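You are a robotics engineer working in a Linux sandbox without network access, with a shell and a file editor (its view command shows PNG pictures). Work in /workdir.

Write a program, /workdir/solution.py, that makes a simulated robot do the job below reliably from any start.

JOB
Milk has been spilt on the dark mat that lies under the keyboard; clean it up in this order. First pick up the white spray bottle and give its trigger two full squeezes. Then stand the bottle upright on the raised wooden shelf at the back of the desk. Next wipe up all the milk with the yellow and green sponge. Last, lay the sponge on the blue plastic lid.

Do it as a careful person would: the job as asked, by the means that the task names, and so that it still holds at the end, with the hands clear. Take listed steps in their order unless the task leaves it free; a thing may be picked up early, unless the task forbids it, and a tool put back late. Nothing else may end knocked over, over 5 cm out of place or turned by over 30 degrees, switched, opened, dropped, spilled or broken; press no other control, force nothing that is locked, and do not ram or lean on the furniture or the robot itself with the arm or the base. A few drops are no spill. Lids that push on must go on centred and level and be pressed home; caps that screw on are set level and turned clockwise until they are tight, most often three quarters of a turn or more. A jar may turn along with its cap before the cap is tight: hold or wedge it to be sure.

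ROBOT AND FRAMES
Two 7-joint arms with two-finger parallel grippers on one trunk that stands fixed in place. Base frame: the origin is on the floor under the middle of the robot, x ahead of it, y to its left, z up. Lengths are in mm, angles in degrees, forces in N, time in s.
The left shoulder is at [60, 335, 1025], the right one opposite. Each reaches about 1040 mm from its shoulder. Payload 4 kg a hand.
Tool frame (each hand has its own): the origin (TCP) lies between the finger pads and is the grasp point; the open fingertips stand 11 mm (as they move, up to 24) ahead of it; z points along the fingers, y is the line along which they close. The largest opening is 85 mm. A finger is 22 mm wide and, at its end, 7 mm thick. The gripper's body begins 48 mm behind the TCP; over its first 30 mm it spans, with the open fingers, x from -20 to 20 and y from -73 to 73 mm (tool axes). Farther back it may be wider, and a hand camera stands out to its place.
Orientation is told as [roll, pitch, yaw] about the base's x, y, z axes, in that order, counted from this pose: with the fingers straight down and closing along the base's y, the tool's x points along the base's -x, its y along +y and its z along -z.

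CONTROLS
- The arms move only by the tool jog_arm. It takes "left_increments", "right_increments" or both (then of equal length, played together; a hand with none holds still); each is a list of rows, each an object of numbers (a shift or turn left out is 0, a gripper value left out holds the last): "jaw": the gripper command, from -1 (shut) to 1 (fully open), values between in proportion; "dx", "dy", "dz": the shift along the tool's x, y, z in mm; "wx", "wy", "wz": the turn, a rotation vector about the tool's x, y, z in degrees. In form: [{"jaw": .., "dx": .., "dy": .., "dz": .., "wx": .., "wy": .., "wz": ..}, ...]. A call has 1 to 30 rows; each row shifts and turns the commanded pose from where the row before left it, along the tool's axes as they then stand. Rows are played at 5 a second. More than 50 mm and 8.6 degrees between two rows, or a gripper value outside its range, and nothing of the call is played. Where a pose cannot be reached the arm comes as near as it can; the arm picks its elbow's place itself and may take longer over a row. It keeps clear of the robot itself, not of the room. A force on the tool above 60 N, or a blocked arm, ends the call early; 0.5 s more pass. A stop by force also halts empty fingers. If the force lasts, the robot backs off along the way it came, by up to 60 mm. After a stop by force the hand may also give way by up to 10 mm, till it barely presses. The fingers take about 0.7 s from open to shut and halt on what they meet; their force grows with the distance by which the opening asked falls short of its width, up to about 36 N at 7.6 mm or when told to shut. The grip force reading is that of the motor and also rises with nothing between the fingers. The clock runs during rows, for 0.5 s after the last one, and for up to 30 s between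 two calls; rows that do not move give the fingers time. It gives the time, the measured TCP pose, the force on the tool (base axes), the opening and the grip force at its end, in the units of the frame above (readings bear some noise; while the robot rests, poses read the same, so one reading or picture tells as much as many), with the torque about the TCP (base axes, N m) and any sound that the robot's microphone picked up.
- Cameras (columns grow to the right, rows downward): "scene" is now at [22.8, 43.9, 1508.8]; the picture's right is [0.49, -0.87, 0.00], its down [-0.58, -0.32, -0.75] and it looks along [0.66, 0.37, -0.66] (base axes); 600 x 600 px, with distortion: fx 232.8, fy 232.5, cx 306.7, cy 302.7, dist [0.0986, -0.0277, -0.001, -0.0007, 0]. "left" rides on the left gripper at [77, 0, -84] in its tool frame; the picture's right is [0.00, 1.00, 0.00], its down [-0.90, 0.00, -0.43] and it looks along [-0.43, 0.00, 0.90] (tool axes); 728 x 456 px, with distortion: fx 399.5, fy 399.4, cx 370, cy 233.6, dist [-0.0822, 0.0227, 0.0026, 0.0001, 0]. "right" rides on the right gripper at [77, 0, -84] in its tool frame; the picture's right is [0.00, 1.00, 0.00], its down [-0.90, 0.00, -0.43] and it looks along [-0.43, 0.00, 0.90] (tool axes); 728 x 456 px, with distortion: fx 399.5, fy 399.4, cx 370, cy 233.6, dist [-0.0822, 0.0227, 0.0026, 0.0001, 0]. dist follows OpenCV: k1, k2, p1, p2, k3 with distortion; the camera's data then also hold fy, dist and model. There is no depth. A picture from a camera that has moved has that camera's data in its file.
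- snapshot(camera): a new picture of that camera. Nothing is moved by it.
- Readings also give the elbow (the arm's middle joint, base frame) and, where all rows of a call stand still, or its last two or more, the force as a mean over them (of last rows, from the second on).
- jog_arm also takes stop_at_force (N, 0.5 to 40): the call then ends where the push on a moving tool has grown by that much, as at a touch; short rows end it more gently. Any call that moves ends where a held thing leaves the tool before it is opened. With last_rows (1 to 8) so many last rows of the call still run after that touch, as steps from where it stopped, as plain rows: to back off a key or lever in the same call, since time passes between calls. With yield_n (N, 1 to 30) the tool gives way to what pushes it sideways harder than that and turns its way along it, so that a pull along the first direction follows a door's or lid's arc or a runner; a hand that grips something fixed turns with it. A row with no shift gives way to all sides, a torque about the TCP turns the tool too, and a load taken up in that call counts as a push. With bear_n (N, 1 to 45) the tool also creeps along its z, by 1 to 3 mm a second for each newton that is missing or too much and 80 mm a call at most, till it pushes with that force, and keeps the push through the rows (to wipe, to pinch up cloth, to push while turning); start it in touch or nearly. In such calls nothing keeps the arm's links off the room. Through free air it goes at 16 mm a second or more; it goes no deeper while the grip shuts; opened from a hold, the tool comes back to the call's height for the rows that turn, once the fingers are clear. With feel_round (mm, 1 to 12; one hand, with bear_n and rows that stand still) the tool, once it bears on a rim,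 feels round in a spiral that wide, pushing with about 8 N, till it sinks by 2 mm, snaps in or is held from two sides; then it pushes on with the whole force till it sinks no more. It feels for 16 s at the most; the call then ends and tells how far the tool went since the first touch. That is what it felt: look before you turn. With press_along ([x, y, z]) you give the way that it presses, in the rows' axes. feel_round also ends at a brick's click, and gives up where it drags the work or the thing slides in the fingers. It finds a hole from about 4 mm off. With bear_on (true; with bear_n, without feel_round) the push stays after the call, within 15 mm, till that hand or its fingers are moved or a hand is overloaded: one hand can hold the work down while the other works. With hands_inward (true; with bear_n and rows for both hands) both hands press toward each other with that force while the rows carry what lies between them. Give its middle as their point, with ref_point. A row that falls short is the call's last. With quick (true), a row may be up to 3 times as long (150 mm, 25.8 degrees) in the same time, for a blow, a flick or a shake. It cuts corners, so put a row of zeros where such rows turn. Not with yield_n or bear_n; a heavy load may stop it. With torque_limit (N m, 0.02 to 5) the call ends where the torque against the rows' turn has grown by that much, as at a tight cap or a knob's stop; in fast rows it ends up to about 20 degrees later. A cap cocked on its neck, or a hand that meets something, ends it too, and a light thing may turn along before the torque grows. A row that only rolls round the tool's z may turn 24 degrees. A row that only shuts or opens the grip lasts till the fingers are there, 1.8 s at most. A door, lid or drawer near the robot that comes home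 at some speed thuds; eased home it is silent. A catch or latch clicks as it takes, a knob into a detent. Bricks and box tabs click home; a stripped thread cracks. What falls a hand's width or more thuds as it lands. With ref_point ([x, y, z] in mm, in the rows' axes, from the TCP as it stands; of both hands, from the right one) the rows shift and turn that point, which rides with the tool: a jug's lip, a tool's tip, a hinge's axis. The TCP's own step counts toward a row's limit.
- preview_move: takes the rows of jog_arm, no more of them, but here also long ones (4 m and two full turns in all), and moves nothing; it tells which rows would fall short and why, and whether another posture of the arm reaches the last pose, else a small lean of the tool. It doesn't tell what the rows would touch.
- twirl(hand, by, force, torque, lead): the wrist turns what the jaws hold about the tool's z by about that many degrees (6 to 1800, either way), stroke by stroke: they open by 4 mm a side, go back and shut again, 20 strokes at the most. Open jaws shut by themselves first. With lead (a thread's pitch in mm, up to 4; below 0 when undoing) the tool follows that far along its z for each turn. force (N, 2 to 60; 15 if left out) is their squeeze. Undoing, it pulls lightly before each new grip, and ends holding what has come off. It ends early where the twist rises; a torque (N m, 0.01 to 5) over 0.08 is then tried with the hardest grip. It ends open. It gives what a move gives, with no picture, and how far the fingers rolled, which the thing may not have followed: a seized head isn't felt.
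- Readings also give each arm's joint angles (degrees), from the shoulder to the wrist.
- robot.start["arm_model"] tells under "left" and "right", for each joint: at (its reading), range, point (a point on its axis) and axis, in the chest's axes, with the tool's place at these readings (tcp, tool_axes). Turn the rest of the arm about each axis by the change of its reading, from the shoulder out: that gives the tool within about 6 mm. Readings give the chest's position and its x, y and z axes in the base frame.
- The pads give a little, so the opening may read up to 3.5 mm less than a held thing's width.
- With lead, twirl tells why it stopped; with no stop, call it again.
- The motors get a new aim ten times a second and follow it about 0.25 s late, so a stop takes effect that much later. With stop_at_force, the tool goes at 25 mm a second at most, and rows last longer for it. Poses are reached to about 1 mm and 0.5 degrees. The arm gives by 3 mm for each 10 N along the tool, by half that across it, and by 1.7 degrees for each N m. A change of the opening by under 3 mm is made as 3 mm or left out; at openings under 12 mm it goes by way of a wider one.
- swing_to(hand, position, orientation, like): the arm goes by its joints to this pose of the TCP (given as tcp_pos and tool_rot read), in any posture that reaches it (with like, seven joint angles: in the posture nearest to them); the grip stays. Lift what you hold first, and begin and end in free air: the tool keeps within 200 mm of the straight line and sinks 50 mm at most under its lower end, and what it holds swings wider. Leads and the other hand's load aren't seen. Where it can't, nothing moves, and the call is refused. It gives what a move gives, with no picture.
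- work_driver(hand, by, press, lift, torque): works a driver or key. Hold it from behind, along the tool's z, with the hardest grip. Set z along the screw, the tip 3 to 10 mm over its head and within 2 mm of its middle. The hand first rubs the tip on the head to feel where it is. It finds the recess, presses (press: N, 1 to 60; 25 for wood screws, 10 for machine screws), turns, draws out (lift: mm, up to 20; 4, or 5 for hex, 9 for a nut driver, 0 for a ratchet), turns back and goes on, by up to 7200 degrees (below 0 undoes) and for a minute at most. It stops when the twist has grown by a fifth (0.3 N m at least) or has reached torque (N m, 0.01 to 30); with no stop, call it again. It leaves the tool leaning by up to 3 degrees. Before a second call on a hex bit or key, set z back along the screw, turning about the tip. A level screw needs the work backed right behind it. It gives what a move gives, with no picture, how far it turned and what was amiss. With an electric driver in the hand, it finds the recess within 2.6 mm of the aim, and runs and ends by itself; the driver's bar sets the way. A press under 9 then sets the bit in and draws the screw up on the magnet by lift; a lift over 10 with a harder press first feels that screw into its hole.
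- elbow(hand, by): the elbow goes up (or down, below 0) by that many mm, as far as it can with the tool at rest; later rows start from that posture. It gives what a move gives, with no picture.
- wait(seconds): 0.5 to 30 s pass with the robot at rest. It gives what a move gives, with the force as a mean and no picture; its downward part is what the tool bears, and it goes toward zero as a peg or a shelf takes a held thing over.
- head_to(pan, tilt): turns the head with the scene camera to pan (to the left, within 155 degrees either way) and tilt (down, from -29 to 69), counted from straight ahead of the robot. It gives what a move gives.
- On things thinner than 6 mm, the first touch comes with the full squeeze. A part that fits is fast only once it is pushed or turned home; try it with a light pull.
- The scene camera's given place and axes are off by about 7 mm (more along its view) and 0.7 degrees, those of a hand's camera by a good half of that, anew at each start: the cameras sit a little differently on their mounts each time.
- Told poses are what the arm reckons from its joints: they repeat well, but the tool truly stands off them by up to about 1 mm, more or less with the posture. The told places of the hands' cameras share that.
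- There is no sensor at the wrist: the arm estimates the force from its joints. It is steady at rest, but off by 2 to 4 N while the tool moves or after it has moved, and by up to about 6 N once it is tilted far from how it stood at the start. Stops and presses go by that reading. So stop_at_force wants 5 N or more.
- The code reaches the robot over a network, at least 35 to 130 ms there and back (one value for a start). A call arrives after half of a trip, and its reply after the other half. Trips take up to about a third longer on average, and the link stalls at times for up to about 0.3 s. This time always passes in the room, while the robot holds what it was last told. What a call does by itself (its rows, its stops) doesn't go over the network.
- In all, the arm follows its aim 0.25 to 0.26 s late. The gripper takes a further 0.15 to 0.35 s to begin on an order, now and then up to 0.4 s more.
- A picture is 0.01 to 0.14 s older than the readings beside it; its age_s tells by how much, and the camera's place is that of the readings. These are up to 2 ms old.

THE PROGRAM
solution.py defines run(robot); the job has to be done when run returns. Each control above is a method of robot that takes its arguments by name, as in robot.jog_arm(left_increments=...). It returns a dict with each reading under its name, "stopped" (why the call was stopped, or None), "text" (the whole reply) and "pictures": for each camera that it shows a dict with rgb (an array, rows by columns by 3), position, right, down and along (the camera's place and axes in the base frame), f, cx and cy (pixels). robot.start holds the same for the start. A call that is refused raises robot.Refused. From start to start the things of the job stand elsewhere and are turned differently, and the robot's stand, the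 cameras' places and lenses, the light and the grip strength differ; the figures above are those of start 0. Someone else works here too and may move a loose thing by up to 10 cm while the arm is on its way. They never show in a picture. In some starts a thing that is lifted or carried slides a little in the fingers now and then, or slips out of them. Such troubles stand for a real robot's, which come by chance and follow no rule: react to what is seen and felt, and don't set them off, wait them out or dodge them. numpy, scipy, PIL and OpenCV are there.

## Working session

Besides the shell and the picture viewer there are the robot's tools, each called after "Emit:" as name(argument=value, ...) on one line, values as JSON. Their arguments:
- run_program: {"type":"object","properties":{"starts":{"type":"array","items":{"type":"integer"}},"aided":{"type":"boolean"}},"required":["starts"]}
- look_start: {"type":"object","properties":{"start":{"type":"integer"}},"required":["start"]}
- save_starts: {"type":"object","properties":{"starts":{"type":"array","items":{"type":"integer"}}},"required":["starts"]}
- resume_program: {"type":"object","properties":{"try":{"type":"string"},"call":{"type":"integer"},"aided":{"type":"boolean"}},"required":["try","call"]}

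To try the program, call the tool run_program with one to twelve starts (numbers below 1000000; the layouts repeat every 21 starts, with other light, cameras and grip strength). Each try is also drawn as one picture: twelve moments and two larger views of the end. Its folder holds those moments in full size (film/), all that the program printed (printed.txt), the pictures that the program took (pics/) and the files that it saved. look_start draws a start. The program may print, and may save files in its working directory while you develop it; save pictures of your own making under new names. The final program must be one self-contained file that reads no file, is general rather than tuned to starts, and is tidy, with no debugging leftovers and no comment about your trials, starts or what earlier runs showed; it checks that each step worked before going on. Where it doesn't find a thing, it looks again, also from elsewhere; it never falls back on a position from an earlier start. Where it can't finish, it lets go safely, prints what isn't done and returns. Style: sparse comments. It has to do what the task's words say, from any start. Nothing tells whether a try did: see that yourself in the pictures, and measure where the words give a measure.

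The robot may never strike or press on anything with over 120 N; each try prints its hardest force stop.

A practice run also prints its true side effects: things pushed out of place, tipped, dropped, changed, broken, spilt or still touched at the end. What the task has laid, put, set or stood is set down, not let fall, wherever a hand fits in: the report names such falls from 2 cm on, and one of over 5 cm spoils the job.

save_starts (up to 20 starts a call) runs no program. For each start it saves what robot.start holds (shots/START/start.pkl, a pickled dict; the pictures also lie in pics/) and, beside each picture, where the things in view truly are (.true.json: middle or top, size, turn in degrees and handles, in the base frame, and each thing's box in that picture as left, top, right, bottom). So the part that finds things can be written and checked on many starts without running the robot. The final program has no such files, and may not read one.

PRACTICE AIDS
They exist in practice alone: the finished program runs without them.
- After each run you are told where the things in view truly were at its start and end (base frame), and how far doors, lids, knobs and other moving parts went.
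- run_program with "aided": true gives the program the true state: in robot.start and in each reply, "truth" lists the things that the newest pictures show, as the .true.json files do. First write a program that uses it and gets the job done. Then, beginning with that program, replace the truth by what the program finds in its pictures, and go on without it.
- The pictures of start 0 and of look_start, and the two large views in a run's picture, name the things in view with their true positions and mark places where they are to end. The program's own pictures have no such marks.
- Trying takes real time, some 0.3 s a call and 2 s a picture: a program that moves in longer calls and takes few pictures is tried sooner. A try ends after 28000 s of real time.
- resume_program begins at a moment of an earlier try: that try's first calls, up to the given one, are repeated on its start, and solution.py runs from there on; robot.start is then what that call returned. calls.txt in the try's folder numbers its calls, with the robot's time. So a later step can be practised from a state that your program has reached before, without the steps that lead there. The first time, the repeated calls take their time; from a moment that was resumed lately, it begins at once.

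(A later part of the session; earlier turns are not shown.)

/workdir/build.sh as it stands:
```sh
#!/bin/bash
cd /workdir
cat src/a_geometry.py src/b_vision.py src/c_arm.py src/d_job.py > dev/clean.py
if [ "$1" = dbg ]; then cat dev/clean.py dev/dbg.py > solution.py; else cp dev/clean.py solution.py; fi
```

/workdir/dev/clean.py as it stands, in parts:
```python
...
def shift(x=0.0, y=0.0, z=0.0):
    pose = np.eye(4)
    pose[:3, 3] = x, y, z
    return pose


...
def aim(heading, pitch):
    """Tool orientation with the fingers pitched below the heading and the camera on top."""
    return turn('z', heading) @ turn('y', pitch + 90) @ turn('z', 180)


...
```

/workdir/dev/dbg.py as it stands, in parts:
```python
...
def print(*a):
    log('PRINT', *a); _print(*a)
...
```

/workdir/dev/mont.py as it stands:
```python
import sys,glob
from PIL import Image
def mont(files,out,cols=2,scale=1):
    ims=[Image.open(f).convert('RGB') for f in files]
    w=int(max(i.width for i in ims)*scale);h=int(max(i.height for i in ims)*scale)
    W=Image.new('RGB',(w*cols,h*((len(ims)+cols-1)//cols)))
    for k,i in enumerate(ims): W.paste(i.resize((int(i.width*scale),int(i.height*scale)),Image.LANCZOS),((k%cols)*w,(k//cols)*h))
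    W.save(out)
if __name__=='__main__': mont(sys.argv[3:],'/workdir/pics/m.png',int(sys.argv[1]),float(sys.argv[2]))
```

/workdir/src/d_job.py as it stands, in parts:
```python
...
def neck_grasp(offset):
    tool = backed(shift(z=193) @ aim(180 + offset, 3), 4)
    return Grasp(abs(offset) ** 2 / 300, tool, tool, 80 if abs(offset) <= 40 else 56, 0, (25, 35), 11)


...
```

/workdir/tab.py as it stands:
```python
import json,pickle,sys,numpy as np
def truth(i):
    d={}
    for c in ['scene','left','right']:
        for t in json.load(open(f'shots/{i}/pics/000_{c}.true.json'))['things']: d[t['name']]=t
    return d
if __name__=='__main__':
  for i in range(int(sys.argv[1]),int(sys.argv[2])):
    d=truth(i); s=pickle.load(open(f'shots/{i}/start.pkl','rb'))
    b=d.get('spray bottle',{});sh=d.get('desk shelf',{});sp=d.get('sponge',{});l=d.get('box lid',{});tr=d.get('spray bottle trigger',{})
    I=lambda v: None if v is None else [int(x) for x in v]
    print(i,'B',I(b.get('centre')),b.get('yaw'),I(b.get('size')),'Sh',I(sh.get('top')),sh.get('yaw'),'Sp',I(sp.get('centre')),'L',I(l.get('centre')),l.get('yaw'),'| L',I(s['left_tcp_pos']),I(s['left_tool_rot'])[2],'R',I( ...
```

```bash
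cd /workdir; cat src/a_geometry.py src/b_vision.py
```

```text
"""Squeeze the spray bottle twice, shelve it, wipe up the milk and lay the sponge on the lid.

Poses are 4 x 4 matrices in the base frame, in mm. The desk's frame has x toward the
desk's back and y to its left; the bottle's frame has x from its nozzle to its tail.
"""
import contextlib
import itertools
from collections import namedtuple

import cv2
import numpy as np
from scipy.ndimage import map_coordinates
from scipy.spatial.transform import Rotation

DESK_Z, LID_Z, SHELF_Z = 705, 725, 915


class Trouble(Exception):
    """A step cannot go on as it was planned."""


class NoRoute(Trouble):
    """The arm cannot take its load there from the posture that it has."""


# ---------------------------------------------------------------- poses

def shift(x=0.0, y=0.0, z=0.0):
    pose = np.eye(4)
    pose[:3, 3] = x, y, z
    return pose


def turn(axes, angles):
    pose = np.eye(4)
    pose[:3, :3] = Rotation.from_euler(axes, angles, degrees=True).as_matrix()
    return pose


FINGERS_DOWN = turn('y', 180)


def aim(heading, pitch):
    """Tool orientation with the fingers pitched below the heading and the camera on top."""
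    return turn('z', heading) @ turn('y', pitch + 90) @ turn('z', 180)


def apply(pose, points):
    return np.asarray(points, float) @ pose[:3, :3].T + pose[:3, 3]


def bearing(start, end):
    return np.degrees(np.arctan2(end[1] - start[1], end[0] - start[0]))


def heading_of(pose):
    return bearing((0, 0), pose[:2, 0])


def wrap(angle):
    return (angle + 180) % 360 - 180


def rotation_vector(a, b):
    return Rotation.from_matrix(a[:3, :3].T @ b[:3, :3]).as_rotvec(degrees=True)


def gap(a, b):
    """Distance and angle between two poses."""
    return np.linalg.norm(a[:3, 3] - b[:3, 3]), np.linalg.norm(rotation_vector(a, b))


def raised(pose, height):
    return shift(z=height) @ pose


def backed(pose, distance):
    return pose @ shift(z=-distance)


def over(start, end):
    """A route that does its level part at the height of its higher end."""
    rise = end[2, 3] - start[2, 3]
    return [end] if abs(rise) < 5 else [raised(start, rise) if rise > 0 else raised(end, -rise), end]


def subdivide(start, route, step, angle):
    poses = []
    for end in route:
        distance, swing = gap(start, end)
        count = max(1, int(np.ceil(max(distance / step, swing / angle))))
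        parts = np.arange(1, count + 1)[:, None] / count
        leg = np.tile(np.eye(4), (count, 1, 1))
        leg[:, :3, :3] = start[:3, :3] @ Rotation.from_rotvec(
            parts * rotation_vector(start, end), degrees=True).as_matrix()
        leg[:, :3, 3] = start[:3, 3] + parts * (end[:3, 3] - start[:3, 3])
        poses.extend(leg)
        start = end
    return poses


# ---------------------------------------------------------------- shapes

def cuboid(xs, ys, zs):
    return np.array(list(itertools.product(xs, ys, zs)), float)


def oval(*rings):
    """Points on level ellipses, each given as (half length, half width, height)."""
    t = np.linspace(0, 2 * np.pi, 16, endpoint=False)
    return np.array([(a * np.cos(k), b * np.sin(k), z) for a, b, z in rings for k in t])


def slab(outline, half_width):
    return np.array([(x, y, z) for x, z in outline for y in (-half_width, half_width)], float)


def rounded(length, width, radius, zs):
    corners = cuboid((radius - length / 2, length / 2 - radius),
                     (radius - width / 2, width / 2 - radius), [0])
    return np.vstack([corner + oval(*[(radius, radius, z) for z in zs]) for corner in corners])


# A thing is a list of convex parts with their paints, the paint that it is known by,
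# and the ways in which it can rest, the usual one first.
Thing = namedtuple('Thing', 'name parts mark rests')

BOTTLE = Thing('bottle', [
    (oval((49, 27, 1), (52, 29, 10), (52, 29, 98)), 'label'),
    (oval((52, 29, 98), (45, 27, 122), (18.5, 17, 171)), 'white'),
    (oval((18.5, 17, 171), (14, 14, 184)), 'white'),
    (oval((14, 14, 184), (14, 14, 207)), 'white'),
    (oval((16.3, 16.3, 207), (16.3, 16.3, 227)), 'teal'),
    (cuboid((-58, -45), (-7.5, 7.5), (253, 267)), 'teal'),
    (slab([(-47, 223), (-41, 223), (-42, 201), (-47, 201)], 6), 'teal'),
    (slab([(-39, 244), (-30, 240), (-41, 223), (-47, 223)], 6), 'teal'),
    (oval((10.5, 10.5, 227), (10.5, 10.5, 238)), 'teal'),
    (slab([(-45, 247), (-45, 269), (18, 269), (18, 237), (-22, 239)], 12), 'white'),
    (slab([(18, 237), (18, 269), (27, 261), (40, 233), (34, 227)], 12), 'white'),
], 'teal', [shift()])

SPONGE = Thing('sponge', [
    (rounded(90, 60, 6, (0, 24)), 'yellow'),
    (rounded(90, 60, 6, (24, 32)), 'green'),
], 'green', [shift(), shift(z=32) @ turn('x', 180), shift(y=16, z=30) @ turn('x', 90)])

LID = Thing('lid', [(rounded(400, 290, 40, (4, 20)), 'blue')], 'blue', [shift()])

# Borders of the bare wood of desk and shelf: two ends, and the way to the wooden side.
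WOOD_EDGES = [
    ((-252, -410, DESK_Z), (-252, 165, DESK_Z), (1, 0, 0)),
    ((-245, 169, DESK_Z), (300, 169, DESK_Z), (0, -1, 0)),
    ((-245, -422, DESK_Z), (190, -413, DESK_Z), (0, 1, 0)),
    ((203, -425, DESK_Z), (192, -560, DESK_Z), (1, 0, 0)),
    ((555, -450, 1008), (555, 240, 1008), (0, 0, -1)),
    ((400, 254, 1003), (555, 254, 1003), (0, -1, 0)),
    ((400, -467, 1003), (555, -467, 1003), (0, 1, 0)),
]
BARE_MAT = [(185, -428), (175, -600), (135, -740), (100, -740), (-72, -588), (-260, -760),
            (-350, -700), (-290, -610), (-250, -520), (-238, -434)]


# ---------------------------------------------------------------- vision

class View:
    """An undistorted picture with its camera and, for each paint, the evidence per pixel."""

    def __init__(self, picture, correction=(0, 0, 0)):
        self.lens = np.array([[picture['f'], 0, picture['cx']],
                              [0, picture.get('fy', picture['f']), picture['cy']], [0, 0, 1]])
        self.axes = np.column_stack([picture['right'], picture['down'], picture['along']])
        self.eye = np.asarray(picture['position'], float) + correction
        distortion = np.asarray(picture.get('dist', np.zeros(5)), float)
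        rgb = np.ascontiguousarray(picture['rgb'], np.uint8)
        self.rgb = cv2.GaussianBlur(cv2.undistort(rgb, self.lens, distortion), (0, 0), 0.7)
        self.open = cv2.undistort(np.full(rgb.shape[:2], 255, np.uint8), self.lens, distortion) > 250
        hue, sat, val = np.moveaxis(
            cv2.cvtColor(self.rgb.astype(np.float32) / 255, cv2.COLOR_RGB2HSV), 2, 0)

        def tint(low, high, least_sat, least_val):
            return (hue > low) & (hue < high) & (sat > least_sat) & (val > least_val)

        teal, green = tint(168, 203, 0.33, 0.13), tint(85, 166, 0.22, 0.1)
        yellow, blue = tint(42, 85, 0.36, 0.15), tint(212, 240, 0.48, 0.27)
        self.wood = tint(12, 40, 0.36, 0.22)
        white = (sat < 0.24) & (val > 0.42)
        dark = (val < 0.3) & ~teal & ~green & ~yellow
        self.paint = {'teal': teal, 'green': green, 'yellow': yellow, 'blue': blue,
                      'white': white, 'label': white | teal}
        self.evidence = {
            'teal': np.where(teal, 4.0, np.where(dark, -0.4, -4.0)),
            'white': np.where(white, 1.0, np.where(dark, -0.1, np.where(teal, -4.0, -1.0))),
            'label': np.where(white | teal, 0.7, np.where(self.wood | blue, -0.7, -0.1)),
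            'green': np.where(green, 1.0, np.where(dark | yellow, -0.1, -1.0)),
            'yellow': np.where(yellow, 1.0, np.where(dark | green, -0.1, -1.0)),
            'blue': np.where(blue, 1.0, np.where(self.wood, -1.0, -0.05)),
        }

    def project(self, points):
        local = (points - self.eye) @ self.axes
        return (local @ self.lens[:2].T) / np.maximum(local[..., 2:], 1.0), local[..., 2]

    def sample(self, image, points):
        pixels, depth = self.project(points)
        values = map_coordinates(image.astype(np.float32), np.moveaxis(pixels[..., ::-1], -1, 0),
                                 order=1)
        return values * (depth > 1)

    def at_height(self, pixel, height):
        ray = self.axes @ np.linalg.solve(self.lens, [*pixel, 1])
        return self.eye + ray * (height - self.eye[2]) / min(ray[2], -1e-6)

    def correct(self, error):
        self.eye, self.axes = apply(error, self.eye), error[:3, :3] @ self.axes

    def hide(self, points):
        """Leave out whatever lies behind the hull of these points."""
        pixels, depth = self.project(points)
        if depth.min() > 1:
            cover = np.zeros(self.open.shape, np.uint8)
            cv2.fillConvexPoly(cover, cv2.convexHull(pixels.astype(np.int32)), 1)
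            self.open &= cover == 0

    def render(self, thing, pose):
        """Yield, for each paint of the thing, a window of the picture and its mask in it."""
        drawn = [(*self.project(apply(pose, points)), paint) for points, paint in thing.parts]
        drawn = sorted((d for d in drawn if d[1].min() > 10), key=lambda d: -d[1].mean())
        if not drawn:
            return
        pixels = np.vstack([d[0] for d in drawn])
        low = np.maximum(pixels.min(0), 0).astype(int)
        high = np.minimum(pixels.max(0) + 2, self.open.shape[::-1]).astype(int)
        if (high <= low).any():
            return
        window = np.s_[low[1]:high[1], low[0]:high[0]]
        paints = sorted({d[2] for d in drawn})
        labels = np.zeros((high - low)[::-1], np.uint8)
        for pixels, _, paint in drawn:
            hull = cv2.convexHull(np.round((pixels - low) * 8).astype(np.int32))
            cv2.fillConvexPoly(labels, hull, paints.index(paint) + 1, shift=3)
        labels *= self.open[window]
        for index, paint in enumerate(paints):
            yield paint, window, labels == index + 1


def match(views, thing, pose, paints=None):
    return sum(view.evidence[paint][window][mask].sum()
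               for view in views for paint, window, mask in view.render(thing, pose)
               if paints is None or paint in paints)


def shows(view, thing, pose, expected=False):
    """Whether the picture has the thing's paints where this pose puts them.

    Its mark must be among them, unless it stands where it was expected.
    """
    hits = {paint: view.paint[paint][window][mask] for paint, window, mask in view.render(thing, pose)}
    middles = apply(pose, [points.mean(0) for points, _ in thing.parts])
    if not hits or (pose[2, 2] < 0.5 and view.sample(view.open, middles).mean() < 0.8):
        return False
    marked, overall = hits.get(thing.mark, np.zeros(0)), np.concatenate(list(hits.values()))
    if expected and overall.sum() > max(3000, 0.68 * overall.size):
        return True
    return marked.sum() >= max(25, 0.55 * marked.size) and match([view], thing, pose) > 0


def climb(score, pose, moves, sizes):
    """Improve a pose by trying each move, a function of pose and size, in both directions."""
    best = score(pose)
    for size in sizes:
        for _ in range(12):
            before = best
            for move, sign in itertools.product(moves, (1, -1)):
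                trial = move(pose, sign * size)
                value = score(trial)
                if value > best:
                    pose, best = trial, value
            if best == before:
                break
    return pose, best


def level_moves(degrees_per_mm):
    def spin(pose, size):
        return shift(*pose[:3, 3]) @ turn('z', size * degrees_per_mm) @ shift(*-pose[:3, 3]) @ pose

    def slide(angle):
        return lambda pose, size: shift(size * np.cos(angle), size * np.sin(angle)) @ pose

    return [spin] + [slide(angle) for angle in np.radians([0, 45, 90, 135])]


def search(views, thing, supported, hint=None):
    """The resting pose of the thing that fits the pictures best, or None if none fits."""
    def score(pose):
        return match(views, thing, pose)

    anchors = [points.mean(0) for points, paint in thing.parts if paint == thing.mark][:3]
    blobs = []
    for view in views:
        marked = (view.paint[thing.mark] & view.open).astype(np.uint8)
        _, _, stats, middles = cv2.connectedComponentsWithStats(marked)
        largest = 1 + np.argsort(-stats[1:, cv2.CC_STAT_AREA])[:6]
        blobs += [(view, middles[i]) for i in largest if stats[i, cv2.CC_STAT_AREA] >= 12]
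    hints = [] if hint is None else [hint]
    starts = list(hints)
    for rest in thing.rests:
        guesses = []
        for yaw, height in itertools.product(range(0, 360, 30), (DESK_Z, LID_Z, SHELF_Z)):
            turned = shift(z=height) @ turn('z', yaw) @ rest
            for (view, pixel), anchor in itertools.product(blobs, apply(turned, anchors)):
                pose = shift(*view.at_height(pixel, anchor[2]) - anchor) @ turned
                if supported(pose, height):
                    guesses.append(pose)
        starts += sorted(guesses, key=score)[-4 if rest is thing.rests[0] else -2:]
    fits = [climb(score, pose, level_moves(1.5), (12, 6, 3)) for pose in starts]
    refined = (climb(score, pose, level_moves(1.5), (3, 1.5, 0.7))[0]
               for pose, _ in sorted(fits, key=lambda fit: -fit[1]))
    for pose in itertools.chain(refined, hints):
        expected = hint is not None and np.less(gap(hint, pose), (12, 10)).all()
        if any(shows(view, thing, pose, expected) for view in views):
            return pose
    return None


def hanging_pose(view, expected):
    """The bottle's pose in a grip on its head, where it may have slid and swung."""
    moves = [lambda pose, size: pose @ shift(x=size), lambda pose, size: pose @ shift(z=size),
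             lambda pose, size: pose @ shift(z=215) @ turn('y', size) @ shift(z=-215)]
    fits = [climb(lambda pose: match([view], BOTTLE, pose, ['teal']), raised(expected, -sag),
                  moves, (4, 2, 1, 0.5)) for sag in (0, 10, 20)]
    pose, _ = max(fits, key=lambda fit: fit[1])
    return pose if shows(view, BOTTLE, pose) else None


def fit_desk(views, lid):
    """Lay the borders of desk, mat and shelf on the pictures, starting from the lid."""
    inside, outside = [], []
    for start, end, inward in WOOD_EDGES:
        points = np.linspace(start, end, int(np.linalg.norm(np.subtract(end, start)) / 15))
        for offset in (4, 10, 25):
            inside.append(points + offset * np.array(inward))
            outside.append(points - offset * np.array(inward))
    pairs = np.stack([np.vstack(inside), np.vstack(outside)])

    def contrast(pose):
        points = apply(pose, pairs)
        total = 0
        for view in views:
            wood = view.sample(view.wood, points)
            total += ((wood[0] - wood[1]) * view.sample(view.open, points).min(0)).sum()
        return total / pairs.shape[1]

    heading = heading_of(lid)
    if abs(wrap(heading - bearing((0, 0), lid[:2, 3]))) > 90:
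        heading += 180
    guesses = [shift(*lid[:2, 3]) @ turn('z', heading + yaw) @ shift(x, y) for x, y, yaw in
               itertools.product(range(-90, 91, 45), range(-90, 91, 45), range(-24, 25, 8))]
    fits = [climb(contrast, pose, level_moves(0.2), (16, 8, 4, 2))
            for pose in sorted(guesses, key=contrast)[-3:]]
    desk, quality = max(fits, key=lambda fit: fit[1])
    return desk if quality > 0.3 else None


def mounting_error(view, tool):
    """How far a hand's camera sits off its told place, from the pale strips on its open fingers."""
    on, off = [], []
    for side in (1, -1):
        for z in np.linspace(-23, 9, 14):
            on += [(10, side * 45.6, z), (10, side * 49.6, z)]
            off += [(10, side * 44.4, z), (10, side * 50.8, z)]
        for y in np.linspace(46, 49.2, 5):
            on += [(10, side * y, -24), (10, side * y, 9.8)]
            off += [(10, side * y, -25.4), (10, side * y, 11.4)]
    shade = np.log(view.rgb + 12.0).mean(2)
    error = np.zeros(3)
    for steps in (np.arange(-12, 12.1), np.arange(-1, 1.1, 0.25)):
        trials = error + cuboid(steps, steps, steps)
        strip, beside = (view.sample(shade, apply(tool, np.array(points) - trials[:, None]))
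                         for points in (on, off))
        sharpness = np.minimum(np.abs(strip - beside), 0.6).mean(1)
        error = trials[sharpness.argmax()]
    return error if sharpness.max() > 0.25 else np.zeros(3)


class MatMap:
    """The bare mat and the wood beside it as seen from straight above, one pixel to the mm."""

    def __init__(self, views, desk):
        outline = np.array(BARE_MAT)
        low, high = outline.min(0), outline.max(0) + (0, 60)
        xs, ys = np.meshgrid(np.arange(low[0], high[0]), np.arange(low[1], high[1]))
        self.points = apply(desk, np.stack([xs, ys, np.full(xs.shape, DESK_Z + 1)], -1))
        self.to_map = shift(*-low) @ np.linalg.inv(desk)
        bare = cv2.fillPoly(np.zeros(xs.shape, np.uint8), [(outline - low).astype(np.int32)], 1)
        sights = np.array([view.sample(view.open, self.points) > 0.99 for view in views])
        shades = np.array([view.sample(view.rgb.min(2), self.points) for view in views])
        self.seen = sights.any(0) & ((bare > 0) | (ys > outline[-1, 1]))
        self.mat = self.seen & (bare > 0)
        self.shade = (shades * sights).sum(0) / np.maximum(sights.sum(0), 1)

    def patches(self, mask, least_area):
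        count, labels, stats, _ = cv2.connectedComponentsWithStats(mask.astype(np.uint8))
        return [labels == i for i in range(1, count) if stats[i, cv2.CC_STAT_AREA] >= least_area]

    def puddles(self):
        """Solid pale patches with a sharp rim, unlike worn flecks or glare."""
        def disc(size):
            return cv2.getStructuringElement(cv2.MORPH_ELLIPSE, (size, size))

        if not self.mat.any():
            return []
        shade = np.where(self.mat, self.shade, np.median(self.shade[self.mat])).astype(np.uint8)
        above = cv2.morphologyEx(shade, cv2.MORPH_TOPHAT, np.ones((121, 121), np.uint8))
        solid = cv2.morphologyEx(above, cv2.MORPH_OPEN, disc(15))
        found = []
        for patch in self.patches(solid > max(30, 0.55 * solid.max()), 250):
            patch = patch.astype(np.uint8)
            rim = cv2.dilate(patch, disc(17)) > cv2.dilate(patch, disc(9))
            if self.mat[rim].mean() > 0.8 and np.median(shade[patch > 0]) > 1.4 * np.median(shade[rim]):
                found.append(self.points[patch > 0])
        return found

    def leftovers(self, before, puddle):
        """Film and beads of milk, told from the mat's own marks by the picture before wiping."""
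        wet = np.zeros(self.seen.shape, np.uint8)
        columns, rows, _ = np.round(apply(self.to_map, puddle)).astype(int).T
        wet[rows, columns] = 1
        wet = cv2.dilate(wet, np.ones((11, 11), np.uint8))
        near = cv2.dilate(wet, np.ones((141, 141), np.uint8)).astype(bool) & self.seen & before.seen
        dry = near & self.mat & (wet == 0)
        clean = cv2.inpaint(before.shade.astype(np.uint8), wet, 7, cv2.INPAINT_TELEA)
        shade = self.shade * np.median(before.shade[dry]) / np.median(self.shade[dry])
        excess = shade - cv2.dilate(clean, np.ones((5, 5), np.uint8))
        film = cv2.blur(np.clip(excess, -20, 20), (11, 11)) > 8
        patches = self.patches(film & near & self.mat, 150) + self.patches((excess > 35) & near, 2)
        return [self.points[patch] for patch in patches]
```

```bash
cd /workdir; cat src/c_arm.py; cat dev/topall.py; cat dev/ed.py
```

```text
# ---------------------------------------------------------------- obstacles

def block(frame, low, high, pad=0.0):
    """A box between two corners in a frame, grown all round by pad."""
    low, high = np.array(low, float), np.array(high, float)
    return frame @ shift(*(low + high) / 2), (high - low) / 2, pad


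def rod(start, end, radius):
    line = end - start
    frame = shift(*start) @ turn('yz', [np.degrees(np.arctan2(np.hypot(*line[:2]), line[2])),
                                        bearing(start, end)])
    return block(frame, (0, 0, 0), (0, 0, np.linalg.norm(line)), radius)


def furniture(desk):
    keyboard = desk @ shift(-76, -600) @ turn('z', -45)
    monitor = desk @ shift(260, -700) @ turn('z', -45)
    return [
        block(desk, (-1200, -1500, 0), (600, 600, DESK_Z)),
        block(desk, (275, -467, DESK_Z), (560, 255, SHELF_Z)),
        block(desk, (275, -470, SHELF_Z), (560, -440, 1010)),
        block(desk, (275, 228, SHELF_Z), (560, 258, 1010)),
        block(desk, (535, -467, SHELF_Z), (560, 255, 1010)),
        block(desk, (590, -1500, 0), (700, 1000, 2500)),
        block(desk, (250, -730, DESK_Z), (600, -470, 1030)),
        rod(apply(desk, (23, 50, 821)), apply(desk, (-4, 450, 832)), 30),
        block(keyboard, (0, -480, DESK_Z), (220, 0, 740)),
        block(monitor, (-40, -640, DESK_Z), (200, 40, 1200)),
    ]


TRUNK = [
    block(shift(), (-100, -470, 0), (167, 470, 740)),
    rod(np.array([60, 335, 745.]), np.array([60, 335, 1025.]), 55),
    rod(np.array([60, -335, 745.]), np.array([60, -335, 1025.]), 55),
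    rod(np.array([-40, 0, 745.]), np.array([-40, 0, 1500.]), 60),
    rod(np.array([0, 0, 1450.]), np.array([0, 0, 1550.]), 100),
]

# Balls as (x, y, z, radius): a hand in its tool frame, and the loads in their own frames.
HAND_BALLS = np.array([(0, 46, 0, 12), (0, -46, 0, 12), (0, 52, -58, 24), (0, -52, -58, 24),
                       (77, 0, -96, 32), (0, 0, -90, 44), (0, 0, -165, 66), (0, 0, -240, 52)], float)

Load = namedtuple('Load', 'balls kg')
NO_LOAD = Load(np.zeros((0, 4)), 0)
LOADS = {
    'bottle': Load(np.array([(24, 0, 48, 32), (-24, 0, 48, 32), (20, 0, 100, 33), (-20, 0, 100, 33),
                             (0, 0, 160, 28), (18, 0, 245, 30), (-35, 0, 240, 30)], float), 0.82),
    'sponge': Load(np.array([(x, y, 27, 12) for x in (-38, 0, 38) for y in (-22, 0, 22)], float), 0),
}

# The most that the shoulder holds up without sagging, in N m.
SHOULDER_TORQUE = 33.4


def moved(pose, load):
    return Load(np.column_stack([apply(pose, load.balls[:, :3]), load.balls[:, 3]]), load.kg)


class Obstacles:
    def __init__(self, blocks):
        frames, halves, self.pads = map(np.array, zip(*blocks))
        self.axes = np.hstack(list(frames[:, :3, :3]))
        self.offsets = np.einsum('mj,mji->mi', frames[:, :3, 3], frames[:, :3, :3]).ravel()
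        self.halves = halves.ravel()

    def clearance(self, centres, radii):
        beyond = np.maximum(np.abs(centres @ self.axes - self.offsets) - self.halves, 0) ** 2
        distances = np.sqrt(beyond[..., 0::3] + beyond[..., 1::3] + beyond[..., 2::3]) - self.pads
        return (distances.min(-1) - radii).min(-1)


# ---------------------------------------------------------------- arms

class Arm:
    """Kinematics of one arm, for many postures at once."""

    def __init__(self, model, chest):
        self.reference = np.array(model['at'], float)
        self.low, self.high = np.array(model['range'], float).T
        self.points = apply(chest, model['point'])
        axes = np.array(model['axis'], float) @ chest[:3, :3].T
        self.axes = axes / np.linalg.norm(axes, axis=1)[:, None]
        self.skews = np.array([np.cross(np.eye(3), axis) for axis in self.axes])
        self.tool = shift(*model['tcp'])
        self.tool[:3, :3] = np.array(model['tool_axes']).T
        self.tool = chest @ self.tool
        tool, joints, axes = (part[0] for part in self.forward(np.zeros((1, 7))))
        self.shoulder, self.upright = joints[1], tool[:3, :3]
        self.upper, self.fore, self.hand = np.diff([*joints[[1, 3, 5], 2], tool[2, 3]])
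        self.signs = np.round(axes[:, 1] + axes[:, 2])

    def forward(self, q):
        """Tool poses, and a point on each joint's axis with its direction."""
        angles = np.radians(q - self.reference)[..., None, None]
        turns = np.eye(3) + np.sin(angles) * self.skews + (1 - np.cos(angles)) * (self.skews @ self.skews)
        steps = np.tile(np.eye(4), (len(q), 7, 1, 1))
        steps[..., :3, :3] = turns
        steps[..., :3, 3] = self.points - np.einsum('njab,jb->nja', turns, self.points)
        for i in range(1, 7):
            steps[:, i] = steps[:, i - 1] @ steps[:, i]
        joints = np.einsum('njab,jb->nja', steps[..., :3, :3], self.points) + steps[..., :3, 3]
        return steps[:, 6] @ self.tool, joints, np.einsum('njab,jb->nja', steps[..., :3, :3], self.axes)

    def stretch(self, pose):
        return np.linalg.norm(pose[:3, 3] - self.hand * pose[:3, 2] - self.shoulder)

    def reaches(self, route, spare=0):
        return all(255 + spare < self.stretch(pose) < self.upper + self.fore - 12 - spare for pose in route)

    def postures(self, pose):
        """Joint angles for a tool pose, with the elbow at places all round its upper arc."""
        if not self.reaches([pose]):
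            return np.zeros((0, 7))
        wrist = pose[:3, 3] - self.hand * pose[:3, 2] - self.shoulder
        length = np.linalg.norm(wrist)
        line = wrist / length
        side = np.cross(line, (0, 0, 1))
        side /= np.linalg.norm(side)
        along = (self.upper ** 2 - self.fore ** 2 + length ** 2) / (2 * length)
        swivel, lean, bend = cuboid(np.radians(np.arange(-90, 91, 15)), (1, -1), (1, -1)).T
        elbow = along * line + np.sqrt(self.upper ** 2 - along ** 2) * (
            np.outer(np.cos(swivel), np.cross(side, line)) + np.outer(np.sin(swivel), side))

        def polar(direction, sign):
            return np.column_stack([np.arctan2(sign * direction[:, 1], sign * direction[:, 0]),
                                    sign * np.arccos(np.clip(direction[:, 2], -1, 1))])

        first = polar(elbow / self.upper, lean)
        frame = Rotation.from_euler('ZY', first)
        second = polar(frame.inv().apply(wrist - elbow) / self.fore, 1)
        frame = frame * Rotation.from_euler('ZY', second)
        rest = frame.inv().as_matrix() @ pose[:3, :3] @ self.upright.T
        roll = np.arctan2(bend * rest[:, 2, 1], -bend * rest[:, 2, 0])
        q = np.degrees(np.column_stack([first, second, polar(rest[:, :, 2], bend), roll])) * self.signs
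        return q[self.room(q) > 3]

    def room(self, q):
        return np.minimum(q - self.low, self.high - q).min(1)

    def strength(self, q, load):
        """The torque that the shoulder has to spare under the weight of arm and load."""
        tool, joints, axes = self.forward(q)
        levers = np.stack([joints[:, 3], joints[:, 5], tool[:, :3, 3]], 1) - joints[:, 1:2]
        moment = 9.81e-3 * np.array([1.98, 1.9, 1.03 + load.kg]) @ levers
        return SHOULDER_TORQUE - np.abs(np.cross(moment, axes[:, 1])[:, 2])

    def clearance(self, q, obstacles, load=NO_LOAD):
        tool, joints, _ = self.forward(q)
        balls = np.vstack([HAND_BALLS, load.balls])
        hand = np.einsum('nab,kb->nka', tool[:, :3, :3], balls[:, :3]) + tool[:, None, :3, 3]
        shoulder, elbow, wrist = joints[:, 1:2], joints[:, 3:4], joints[:, 5:6]
        upper = shoulder + np.array([0.45, 0.65, 0.85, 1])[:, None] * (elbow - shoulder)
        fore = elbow + np.array([0.25, 0.5, 0.75, 1])[:, None] * (wrist - elbow)
        radii = np.r_[np.full(4, 70), np.full(4, 62), balls[:, 3]]
        own = np.linalg.norm(hand[:, :, None] - upper[:, None], axis=-1).min(2) - balls[:, 3] - 65
        return np.minimum(obstacles.clearance(np.hstack([upper, fore, hand]), radii), own.min(1))

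    def margins(self, q, obstacles, load):
        """What is left to the joints' ends, to the obstacles, of strength and to a straight wrist."""
        return np.column_stack([self.room(q), self.clearance(q, obstacles, load),
                                self.strength(q, load), np.abs(q[:, 5])])

    def follow(self, q, start, route, obstacles, load=NO_LOAD, given=False):
        """Play straight moves from each posture, as the controller would.

        Returns the end postures and their merit, which is -inf where the route fails.
        A given posture may be a tight one already, but must not get any tighter.
        """
        q = np.array(q, float).reshape(-1, 7)
        floors = np.tile([2.0, 0.0, 0.0], (len(q), 1))
        if given:
            floors = np.minimum(floors, self.margins(q, obstacles, load)[:, :3] - (1, 2, 0.4))
        slack = np.tile([30.0, 15.0, 2.5, 20.0], (len(q), 1))
        alive = np.arange(len(q) if self.reaches(route) else 0)
        for pose in subdivide(start, route, 45, 10):
            if not len(alive):
                break
            now = q[alive]
            for _ in range(3):
                tool, joints, axes = self.forward(now)
                error = np.hstack([(pose[:3, 3] - tool[:, :3, 3]) / 300,
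                                   np.cross(tool[:, :3, :3], pose[:3, :3], axis=-2).sum(2) / 2])
                jacobian = np.concatenate([np.cross(axes, tool[:, None, :3, 3] - joints) / 300, axes], 2)
                gram = jacobian.transpose(0, 2, 1) @ jacobian + 1e-3 * np.eye(6)
                now = now + np.degrees(jacobian @ np.linalg.solve(gram, error[..., None]))[..., 0]
            q[alive] = now
            slack[alive] = np.minimum(slack[alive], self.margins(now, obstacles, load))
            alive = alive[(slack[alive, :3] > floors[alive]).all(1) & (np.abs(error).max(1) < 0.015)]
        merit = np.full(len(q), -np.inf)
        merit[alive] = slack[alive] @ (1, 1.5, 4, 0.5) - 10
        return q, merit

    def blocks(self, q):
        tool, joints, _ = (part[0] for part in self.forward(np.array([q])))
        return ([rod(joints[1], joints[3], 65), rod(joints[3], joints[5], 58)]
                + [block(tool, ball[:3], ball[:3], ball[3]) for ball in HAND_BALLS])


class Hand:
    """One arm with its gripper and camera."""

    def __init__(self, robot, name, readings):
        self.robot, self.name, self.readings = robot, name, readings
        chest = shift(*readings['chest position'])
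        self.arm = Arm(readings['arm_model'][name], chest)
        self.camera_error = mounting_error(View(readings['pictures'][name]), self.pose)
        self.clicks = 0

    @property
    def pose(self):
        return (shift(*self.readings[self.name + '_tcp_pos'])
                @ turn('xyz', self.readings[self.name + '_tool_rot']) @ FINGERS_DOWN)

    @property
    def joints(self):
        return np.array(self.readings[self.name + '_joint angles'], float)

    @property
    def width(self):
        return self.readings[self.name + '_grip_width']

    @property
    def grip(self):
        return self.readings[self.name + '_grip_force']

    def view(self, picture=None):
        if picture is None:
            self.readings.update(self.robot.wait(seconds=0.5))
            picture = self.robot.snapshot(camera=self.name)['pictures'][self.name]
        view = View(picture, self.pose[:3, :3] @ self.camera_error)
        for side in (1, -1):
            pad = side * (self.width / 2 + np.array([0.5, 12]))
            view.hide(apply(self.pose, cuboid((-11, 12), pad, (-30, 24 - 0.13 * self.width))))
            view.hide(apply(self.pose, cuboid((-15, 20), (pad[1] - side * 8, side * 75), (-55, -15))))
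        return view

    def play(self, poses, openings=None, **options):
        """One row to each pose; returns why the call was stopped, if it was."""
        rows, last = [], self.pose
        for index, pose in enumerate(poses):
            step = np.r_[(np.linalg.inv(last) @ pose)[:3, 3], rotation_vector(last, pose)]
            rows.append(dict(zip(('dx', 'dy', 'dz', 'wx', 'wy', 'wz'), step.tolist())))
            if openings is not None:
                rows[-1]['jaw'] = float(np.clip(openings[index] / 42.5 - 1, -1, 1))
            last = pose
        reply = self.robot.jog_arm(**{self.name + '_increments': rows}, **options)
        self.readings.update(reply)
        self.clicks += 'click' in reply['text']
        return reply['stopped']

    def jaw(self, opening):
        self.play([self.pose] * 6, [opening] * 6)

    def glide(self, route, step=40, angle=7, tolerance=9):
        poses = subdivide(self.pose, route, step, angle)
        for first in range(0, len(poses), 30):
            stopped = self.play(poses[first:first + 30])
            distance, swing = gap(self.pose, poses[first:first + 30][-1])
            if stopped or distance > tolerance or swing > tolerance / 2:
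                raise Trouble(f'the {self.name} arm did not get there: {stopped or "it fell short"}')

    def feel(self, pose, force, step=3):
        """Move toward a pose until something pushes back; returns whether it did."""
        return bool(self.play(subdivide(self.pose, [pose], step, 3)[:30], stop_at_force=force))

    def rehearse(self, route, obstacles, load=NO_LOAD):
        return self.arm.follow(self.joints, self.pose, route, obstacles, load, given=True)

    def can_swing(self, goal, obstacles):
        count = 3 + int(np.abs(goal - self.joints).max() / 4)
        clear = self.arm.clearance(np.linspace(self.joints, goal, count), obstacles)
        return clear.min() > min(20, clear[0] - 2, clear[-1] - 2)

    def swing(self, goal):
        """Go straight in joint space, in pieces short enough to keep to that line."""
        start = self.joints
        count = int(np.ceil(np.abs(goal - start).max() / 45))
        for q in np.linspace(start, goal, count + 1)[1:]:
            pose = self.arm.forward(q[None])[0][0]
            angles = Rotation.from_matrix((pose @ FINGERS_DOWN)[:3, :3]).as_euler('xyz', degrees=True)
            try:
                reply = self.robot.swing_to(hand=self.name, position=pose[:3, 3].tolist(),
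                                            orientation=angles.tolist(), like=q.tolist())
            except self.robot.Refused:
                return False
            self.readings.update(reply)
            if reply['stopped']:
                raise Trouble(f'the {self.name} arm was stopped: {reply["stopped"]}')
        return True


import glob, json, sys, numpy as np
from PIL import Image, ImageDraw
import importlib.util
spec=importlib.util.spec_from_file_location('s','/workdir/dev/final_clean.py'); S=importlib.util.module_from_spec(spec); spec.loader.exec_module(S)
def load(p):
    d=json.load(open(p[:-4]+'.json')); d['rgb']=np.array(Image.open(p).convert('RGB')); return d
tiles=[]
for r in sorted(sum([glob.glob(f'/workdir/runs/{t}_*') for t in sys.argv[1:]],[])):
    ps=sorted(glob.glob(f'{r}/pics/*.png'))
    before=S.View(load(ps[-7])); c=before.at_height((366,125),706)
    xs,ys=np.meshgrid(np.arange(120,-120,-1.),np.arange(120,-120,-1.),indexing='ij')
    pts=c+np.stack([xs,ys,0*xs],-1)
    v=S.View(load(ps[-1]))
    im=Image.fromarray(np.clip(np.stack([v.sample(v.rgb[...,k],pts) for k in range(3)],-1)*1.8,0,255).astype(np.uint8))
    ImageDraw.Draw(im).text((4,4),r.split('/')[-1],fill=(255,255,0)); tiles.append(im)
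W=Image.new('RGB',(1440,240*((len(tiles)+5)//6)))
for k,t in enumerate(tiles): W.paste(t,((k%6)*240,(k//6)*240))
W.save('/workdir/pics/m.png'); print(len(tiles))
def sub(f,a,b):
    s=open(f).read(); assert s.count(a)==1,(f,a,s.count(a)); open(f,'w').write(s.replace(a,b))
A='/workdir/src/a_geometry.py'; B='/workdir/src/b_vision.py'; C='/workdir/src/c_arm.py'; D='/workdir/src/d_job.py'
```

```bash
cd /workdir; python3 - <<'E'
from dev.ed import *
sub(D,"shift(z=193) @ aim(180 + offset, 3)","shift(z=195) @ aim(180 + offset, 2)")
E
./build.sh; awk 'length>108' src/*.py; time python3 dev/fake.py "[(i,0) for i in range(21)]" 2>&1 | tail -30
```

```text
(0, 0) 5s n86 b(0,60) ST[-50,-240,65 miss -20] >-80,-260,40 bN(-160,2) >385,-110,100 s(0,55) rub-140,-542,-79 >0,-35,20
(1, 0) 5s n80 b(180,75) ST[10,-240,73 miss 0] >10,-260,80 bN(180,2) >360,-110,120 s(0,55) rub-140,-489,-94 >0,-70,-140
(2, 0) 5s n76 b(180,75) ST[10,-290,69 miss 0] >10,-305,80 bN(180,2) >385,-110,140 s(180,70) rub-145,-501,-83 >-0,-70,-80
(3, 0) 5s n94 b(0,50) ST[-50,-20,87 miss 0] >10,-215,20 bN(-100,2) >410,-110,60 s(180,55) rub-140,-534,-84 >0,-35,20
(4, 0) 4s n92 b(180,75) ST[-50,-240,85 miss 0] >-80,-260,80 bN(160,2) >410,-110,140 s(180,55) rub-140,-536,-83 >-0,-35,80
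(5, 0) 6s n90 b(180,75) ST[10,-90,79 miss 0] >10,-260,100 bN(180,2) >410,-110,140 s(0,70) rub-149,-512,-104 >0,-70,-100
(6, 0) 6s n103 b(180,60) ST[-50,-20,87 miss 0] >55,-260,120 bN(180,2) >410,-110,140 s(0,45) rub-149,-512,-104 >-70,-0,-60
(7, 0) 5s n94 b(0,75) ST[-50,-240,65 miss -20] >-35,-260,40 bN(-160,2) >385,-110,100 s(0,55) rub-140,-489,-94 >0,-70,-140
(8, 0) 5s n90 b(0,75) ST[10,-240,53 miss -20] >-35,-215,20 bN(-140,2) >410,-110,80 s(0,55) rub-140,-534,-84 >0,-35,20
(9, 0) 5s n85 b(0,75) ST[10,-240,53 miss -20] >-35,-260,20 bN(-140,2) >410,-110,80 s(0,55) rub-140,-534,-84 >0,-35,20
(10, 0) 6s n88 b(180,60) ST[-50,-240,85 miss 0] >-80,-260,100 bN(180,2) >385,-110,140 s(180,55) rub-143,-499,-85 >-35,-70,-80
(11, 0) 5s n76 b(180,90) ST[10,-240,73 miss 0] >-35,-260,80 bN(160,2) >385,-110,160 s(180,70) rub-148,-506,-78 >0,-70,-80
(12, 0) 5s n94 b(0,90) ST[-50,-290,84 miss 0] >-125,-260,80 bN(180,2) >410,-110,120 s(180,55) rub-145,-501,-83 >-35,-70,-80
(13, 0) 5s n102 nopick bN(-120,2) >145,-305,100 b(180,60) ST[70,-290,57 miss 0] >55,-305,80 bN(180,2) >410,-110,120 s(0,70) rub-153,-517,-68 >-0,-35,20
(14, 0) 4s n91 b(0,50) ST[-50,-20,67 miss -20] >-35,-215,20 bN(-140,2) >410,-110,80 s(180,55) rub-140,-534,-84 >0,-35,20
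(15, 0) 4s n94 b(180,90) ST[-50,-240,85 miss 0] >-125,-260,80 bN(180,2) >410,-110,120 s(180,55) rub-144,-500,-84 >0,-70,-140
(16, 0) 5s n89 b(0,75) ST[-50,-240,65 miss -20] >-35,-260,60 bN(180,2) >385,-110,120 s(180,70) rub-140,-544,-78 >0,-70,-80
(17, 0) 5s n94 b(0,60) ST[-50,-240,65 miss -20] >10,-260,40 bN(-140,2) >410,-110,80 s(180,70) rub-135,-560,-68 >-0,-35,20
(18, 0) 5s n90 b(0,75) ST[-50,-240,65 miss -20] >-35,-215,20 bN(-140,2) >385,-110,80 s(180,55) rub-140,-542,-79 >0,-35,20
(19, 0) 5s n87 b(180,90) ST[-170,-290,114 miss 0] >-170,-305,100 bN(120,2) >385,-110,180 s(0,55) rub-140,-491,-93 >0,-70,-140
(20, 0) 5s n88 b(180,75) ST[10,-90,79 miss 0] >10,-260,100 bN(180,2) >410,-110,160 s(0,55) rub-120,-457,-119 >-35,-70,-80
real	0m55.940s
user	1m45.081s
sys	0m0.163s
```

```bash
cd /workdir; ls runs/027_start3013 runs/027_start3009; python3 dev/mont.py 4 1 runs/027_start3013/map[1-4].png runs/027_start3009/map[1-4].png
```

```text
runs/027_start3009:
calls.txt
film
film.png
log.txt
map1.png
map2.png
map3.png
map4.png
pics
printed.txt
solution.py

runs/027_start3013:
calls.txt
film
film.png
log.txt
map1.png
map2.png
map3.png
map4.png
pics
printed.txt
solution.py
```

View /workdir/pics/m.png

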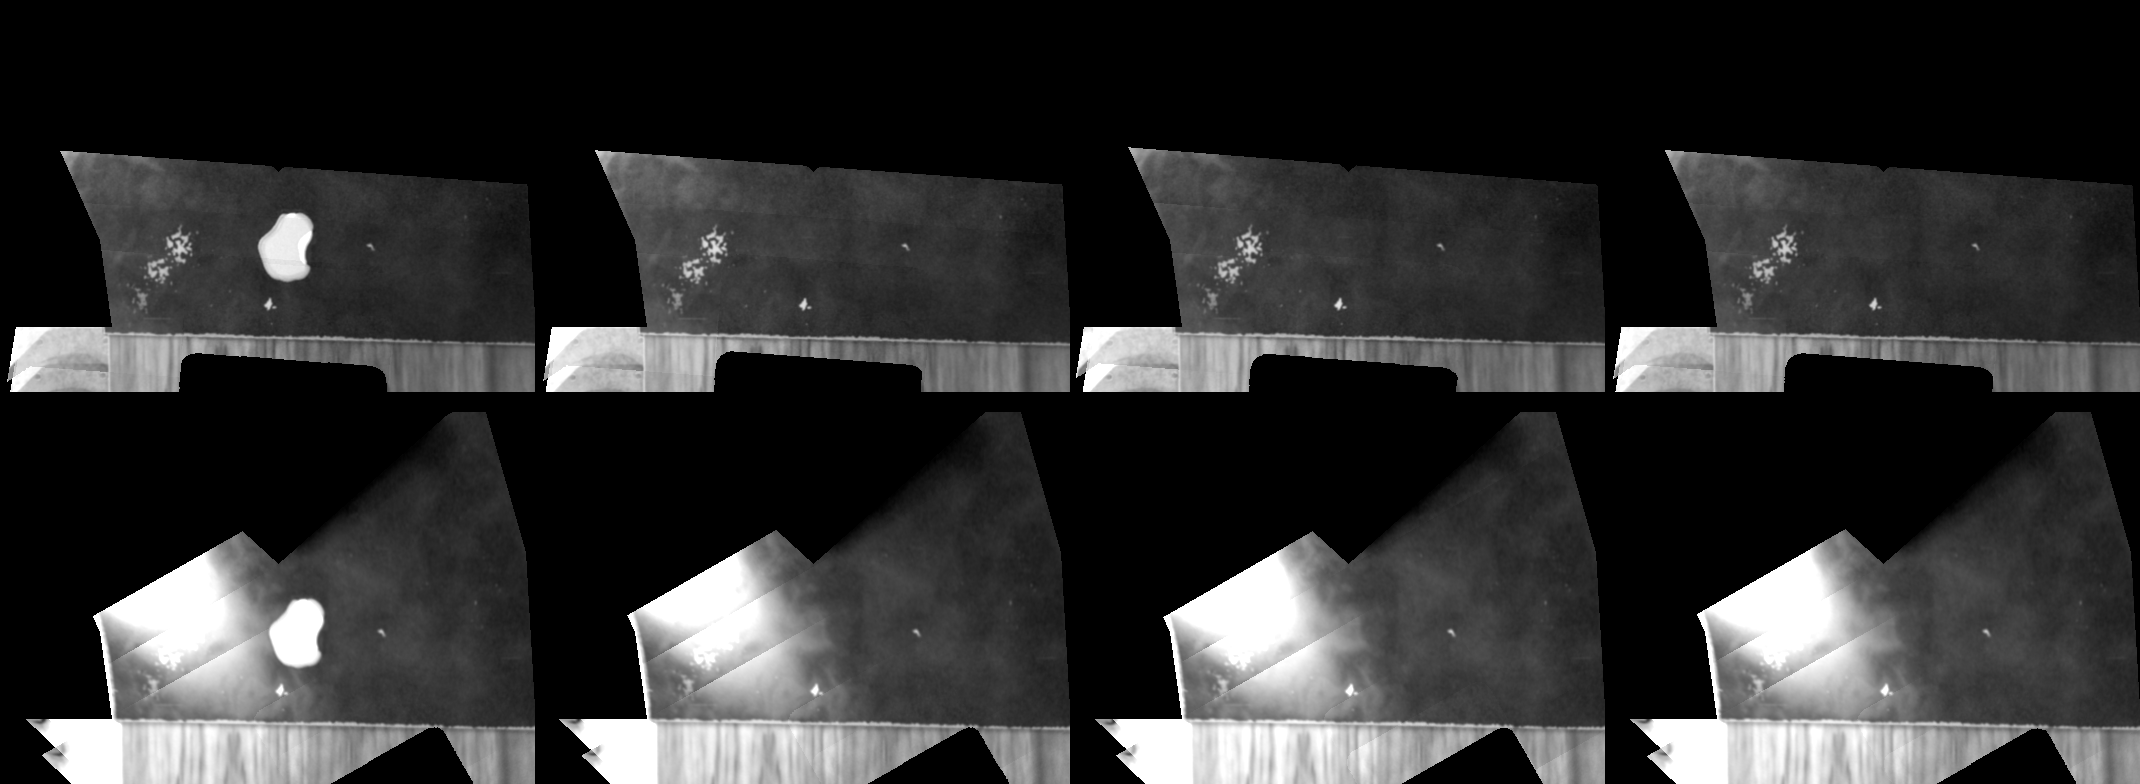

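```bash
cd /workdir; grep -n "rub\|leftovers\|puddles" runs/027_start3013/log.txt runs/027_start3009/log.txt | head -30; tail -30 runs/027_start3013/solution.py | head -40
```

```text
runs/027_start3013/log.txt:14:[7 15s] puddles [(2797, array([757. , 212.1, 706. ]))]
runs/027_start3013/log.txt:98:[75 141s] puddles [(2760, array([754.4, 205.4, 706. ]))]
runs/027_start3013/log.txt:117:[95 170s] puddles [(2708, array([750.9, 208.6, 706. ]))]
runs/027_start3013/log.txt:118:[95 170s] rub
runs/027_start3013/log.txt:134:[112 213s] leftovers []
runs/027_start3013/log.txt:135:[112 213s] rub
runs/027_start3013/log.txt:151:[129 256s] rub
runs/027_start3009/log.txt:11:[4 10s] puddles [(2734, array([  64.3, -820.2,  706. ]))]
runs/027_start3009/log.txt:109:[86 166s] puddles [(2725, array([  65.6, -818.8,  706. ]))]
runs/027_start3009/log.txt:128:[106 190s] puddles [(2563, array([  69.2, -819.3,  706. ]))]
runs/027_start3009/log.txt:129:[106 190s] rub
runs/027_start3009/log.txt:147:[125 235s] leftovers []
runs/027_start3009/log.txt:148:[125 235s] rub
runs/027_start3009/log.txt:166:[144 282s] rub
_wrapm(Job, 'scan', _savemap)
_hp = hanging_pose
def hanging_pose(view, expected):
    r = _hp(view, expected)
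    log('hanging', None if r is None else (_fmt(r), 'vs expected', (r - expected)[:3, 3], round(gap(r, expected)[1], 1)), 'true', _T.get('spray bottle', {}).get('centre'))
    return r
_print = print
def print(*a):
    log('PRINT', *a); _print(*a)
_run = run
def run(robot):
    t = _time.process_time()
    try: _run(_Proxy(robot))
    except Exception:
        log(_tb.format_exc()); _print(_tb.format_exc()[-600:])
    try: robot.head_to(pan=100, tilt=0)
    except Exception: pass
    log('END cpu', round(_time.process_time() - t))


_wipe = Job.wipe
def _more(s):
    keep = {}
    scan, rub = s.scan, s.rub
    s.scan = lambda l: (keep.__setitem__('l', l), scan(l))[1]
    s.rub = lambda p: (keep.setdefault('p', p), rub(p))[1]
    _wipe(s)
    for _ in range(2):
        rub(keep['p']); scan(keep['l'])
Job.wipe = _more
```

```bash
cd /workdir; python3 - <<'E'
import cv2, numpy as np
tiles=[]
for r in ('3013','3009'):
    m=[cv2.imread(f'runs/027_start{r}/map{i}.png',0).astype(np.float32)/1.5 for i in (1,2,3,4)]
    ok=np.all([x>0 for x in m],0); ok=cv2.erode(ok.astype(np.uint8),np.ones((9,9),np.uint8))>0
    wet=(m[0]-m[3]>40)&ok
    wet=cv2.morphologyEx(wet.astype(np.uint8),cv2.MORPH_OPEN,np.ones((9,9),np.uint8))>0
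    far=(cv2.dilate(wet.astype(np.uint8),np.ones((161,161),np.uint8))==0)&ok&(m[3]<60)
    row=[]
    for k in (0,1,2):
        g=np.median(m[3][far])/np.median(m[k][far])
        d=m[k]*g-m[3]
        print(r,k+1,'gain',round(g,3),'in puddle',round(d[wet].mean(),2),'far',round(d[far].mean(),2), 'mat level', np.median(m[3][wet]))
        row.append(np.where(ok,np.clip(128+cv2.blur(d,(7,7))*20,0,255),0))
    tiles.append(np.hstack(row))
cv2.imwrite('pics/m.png',np.vstack(tiles).astype(np.uint8))
E
```

```text
3013 1 gain 0.977 in puddle 112.66 far -0.28 mat level 31.333334
3013 2 gain 0.875 in puddle -0.08 far -0.37 mat level 31.333334
3013 3 gain 0.977 in puddle 1.08 far -0.68 mat level 31.333334
3009 1 gain 1.047 in puddle 112.23 far 0.16 mat level 54.666668
3009 2 gain 1.098 in puddle 1.28 far 0.31 mat level 54.666668
3009 3 gain 0.957 in puddle -0.73 far 0.09 mat level 54.666668
```

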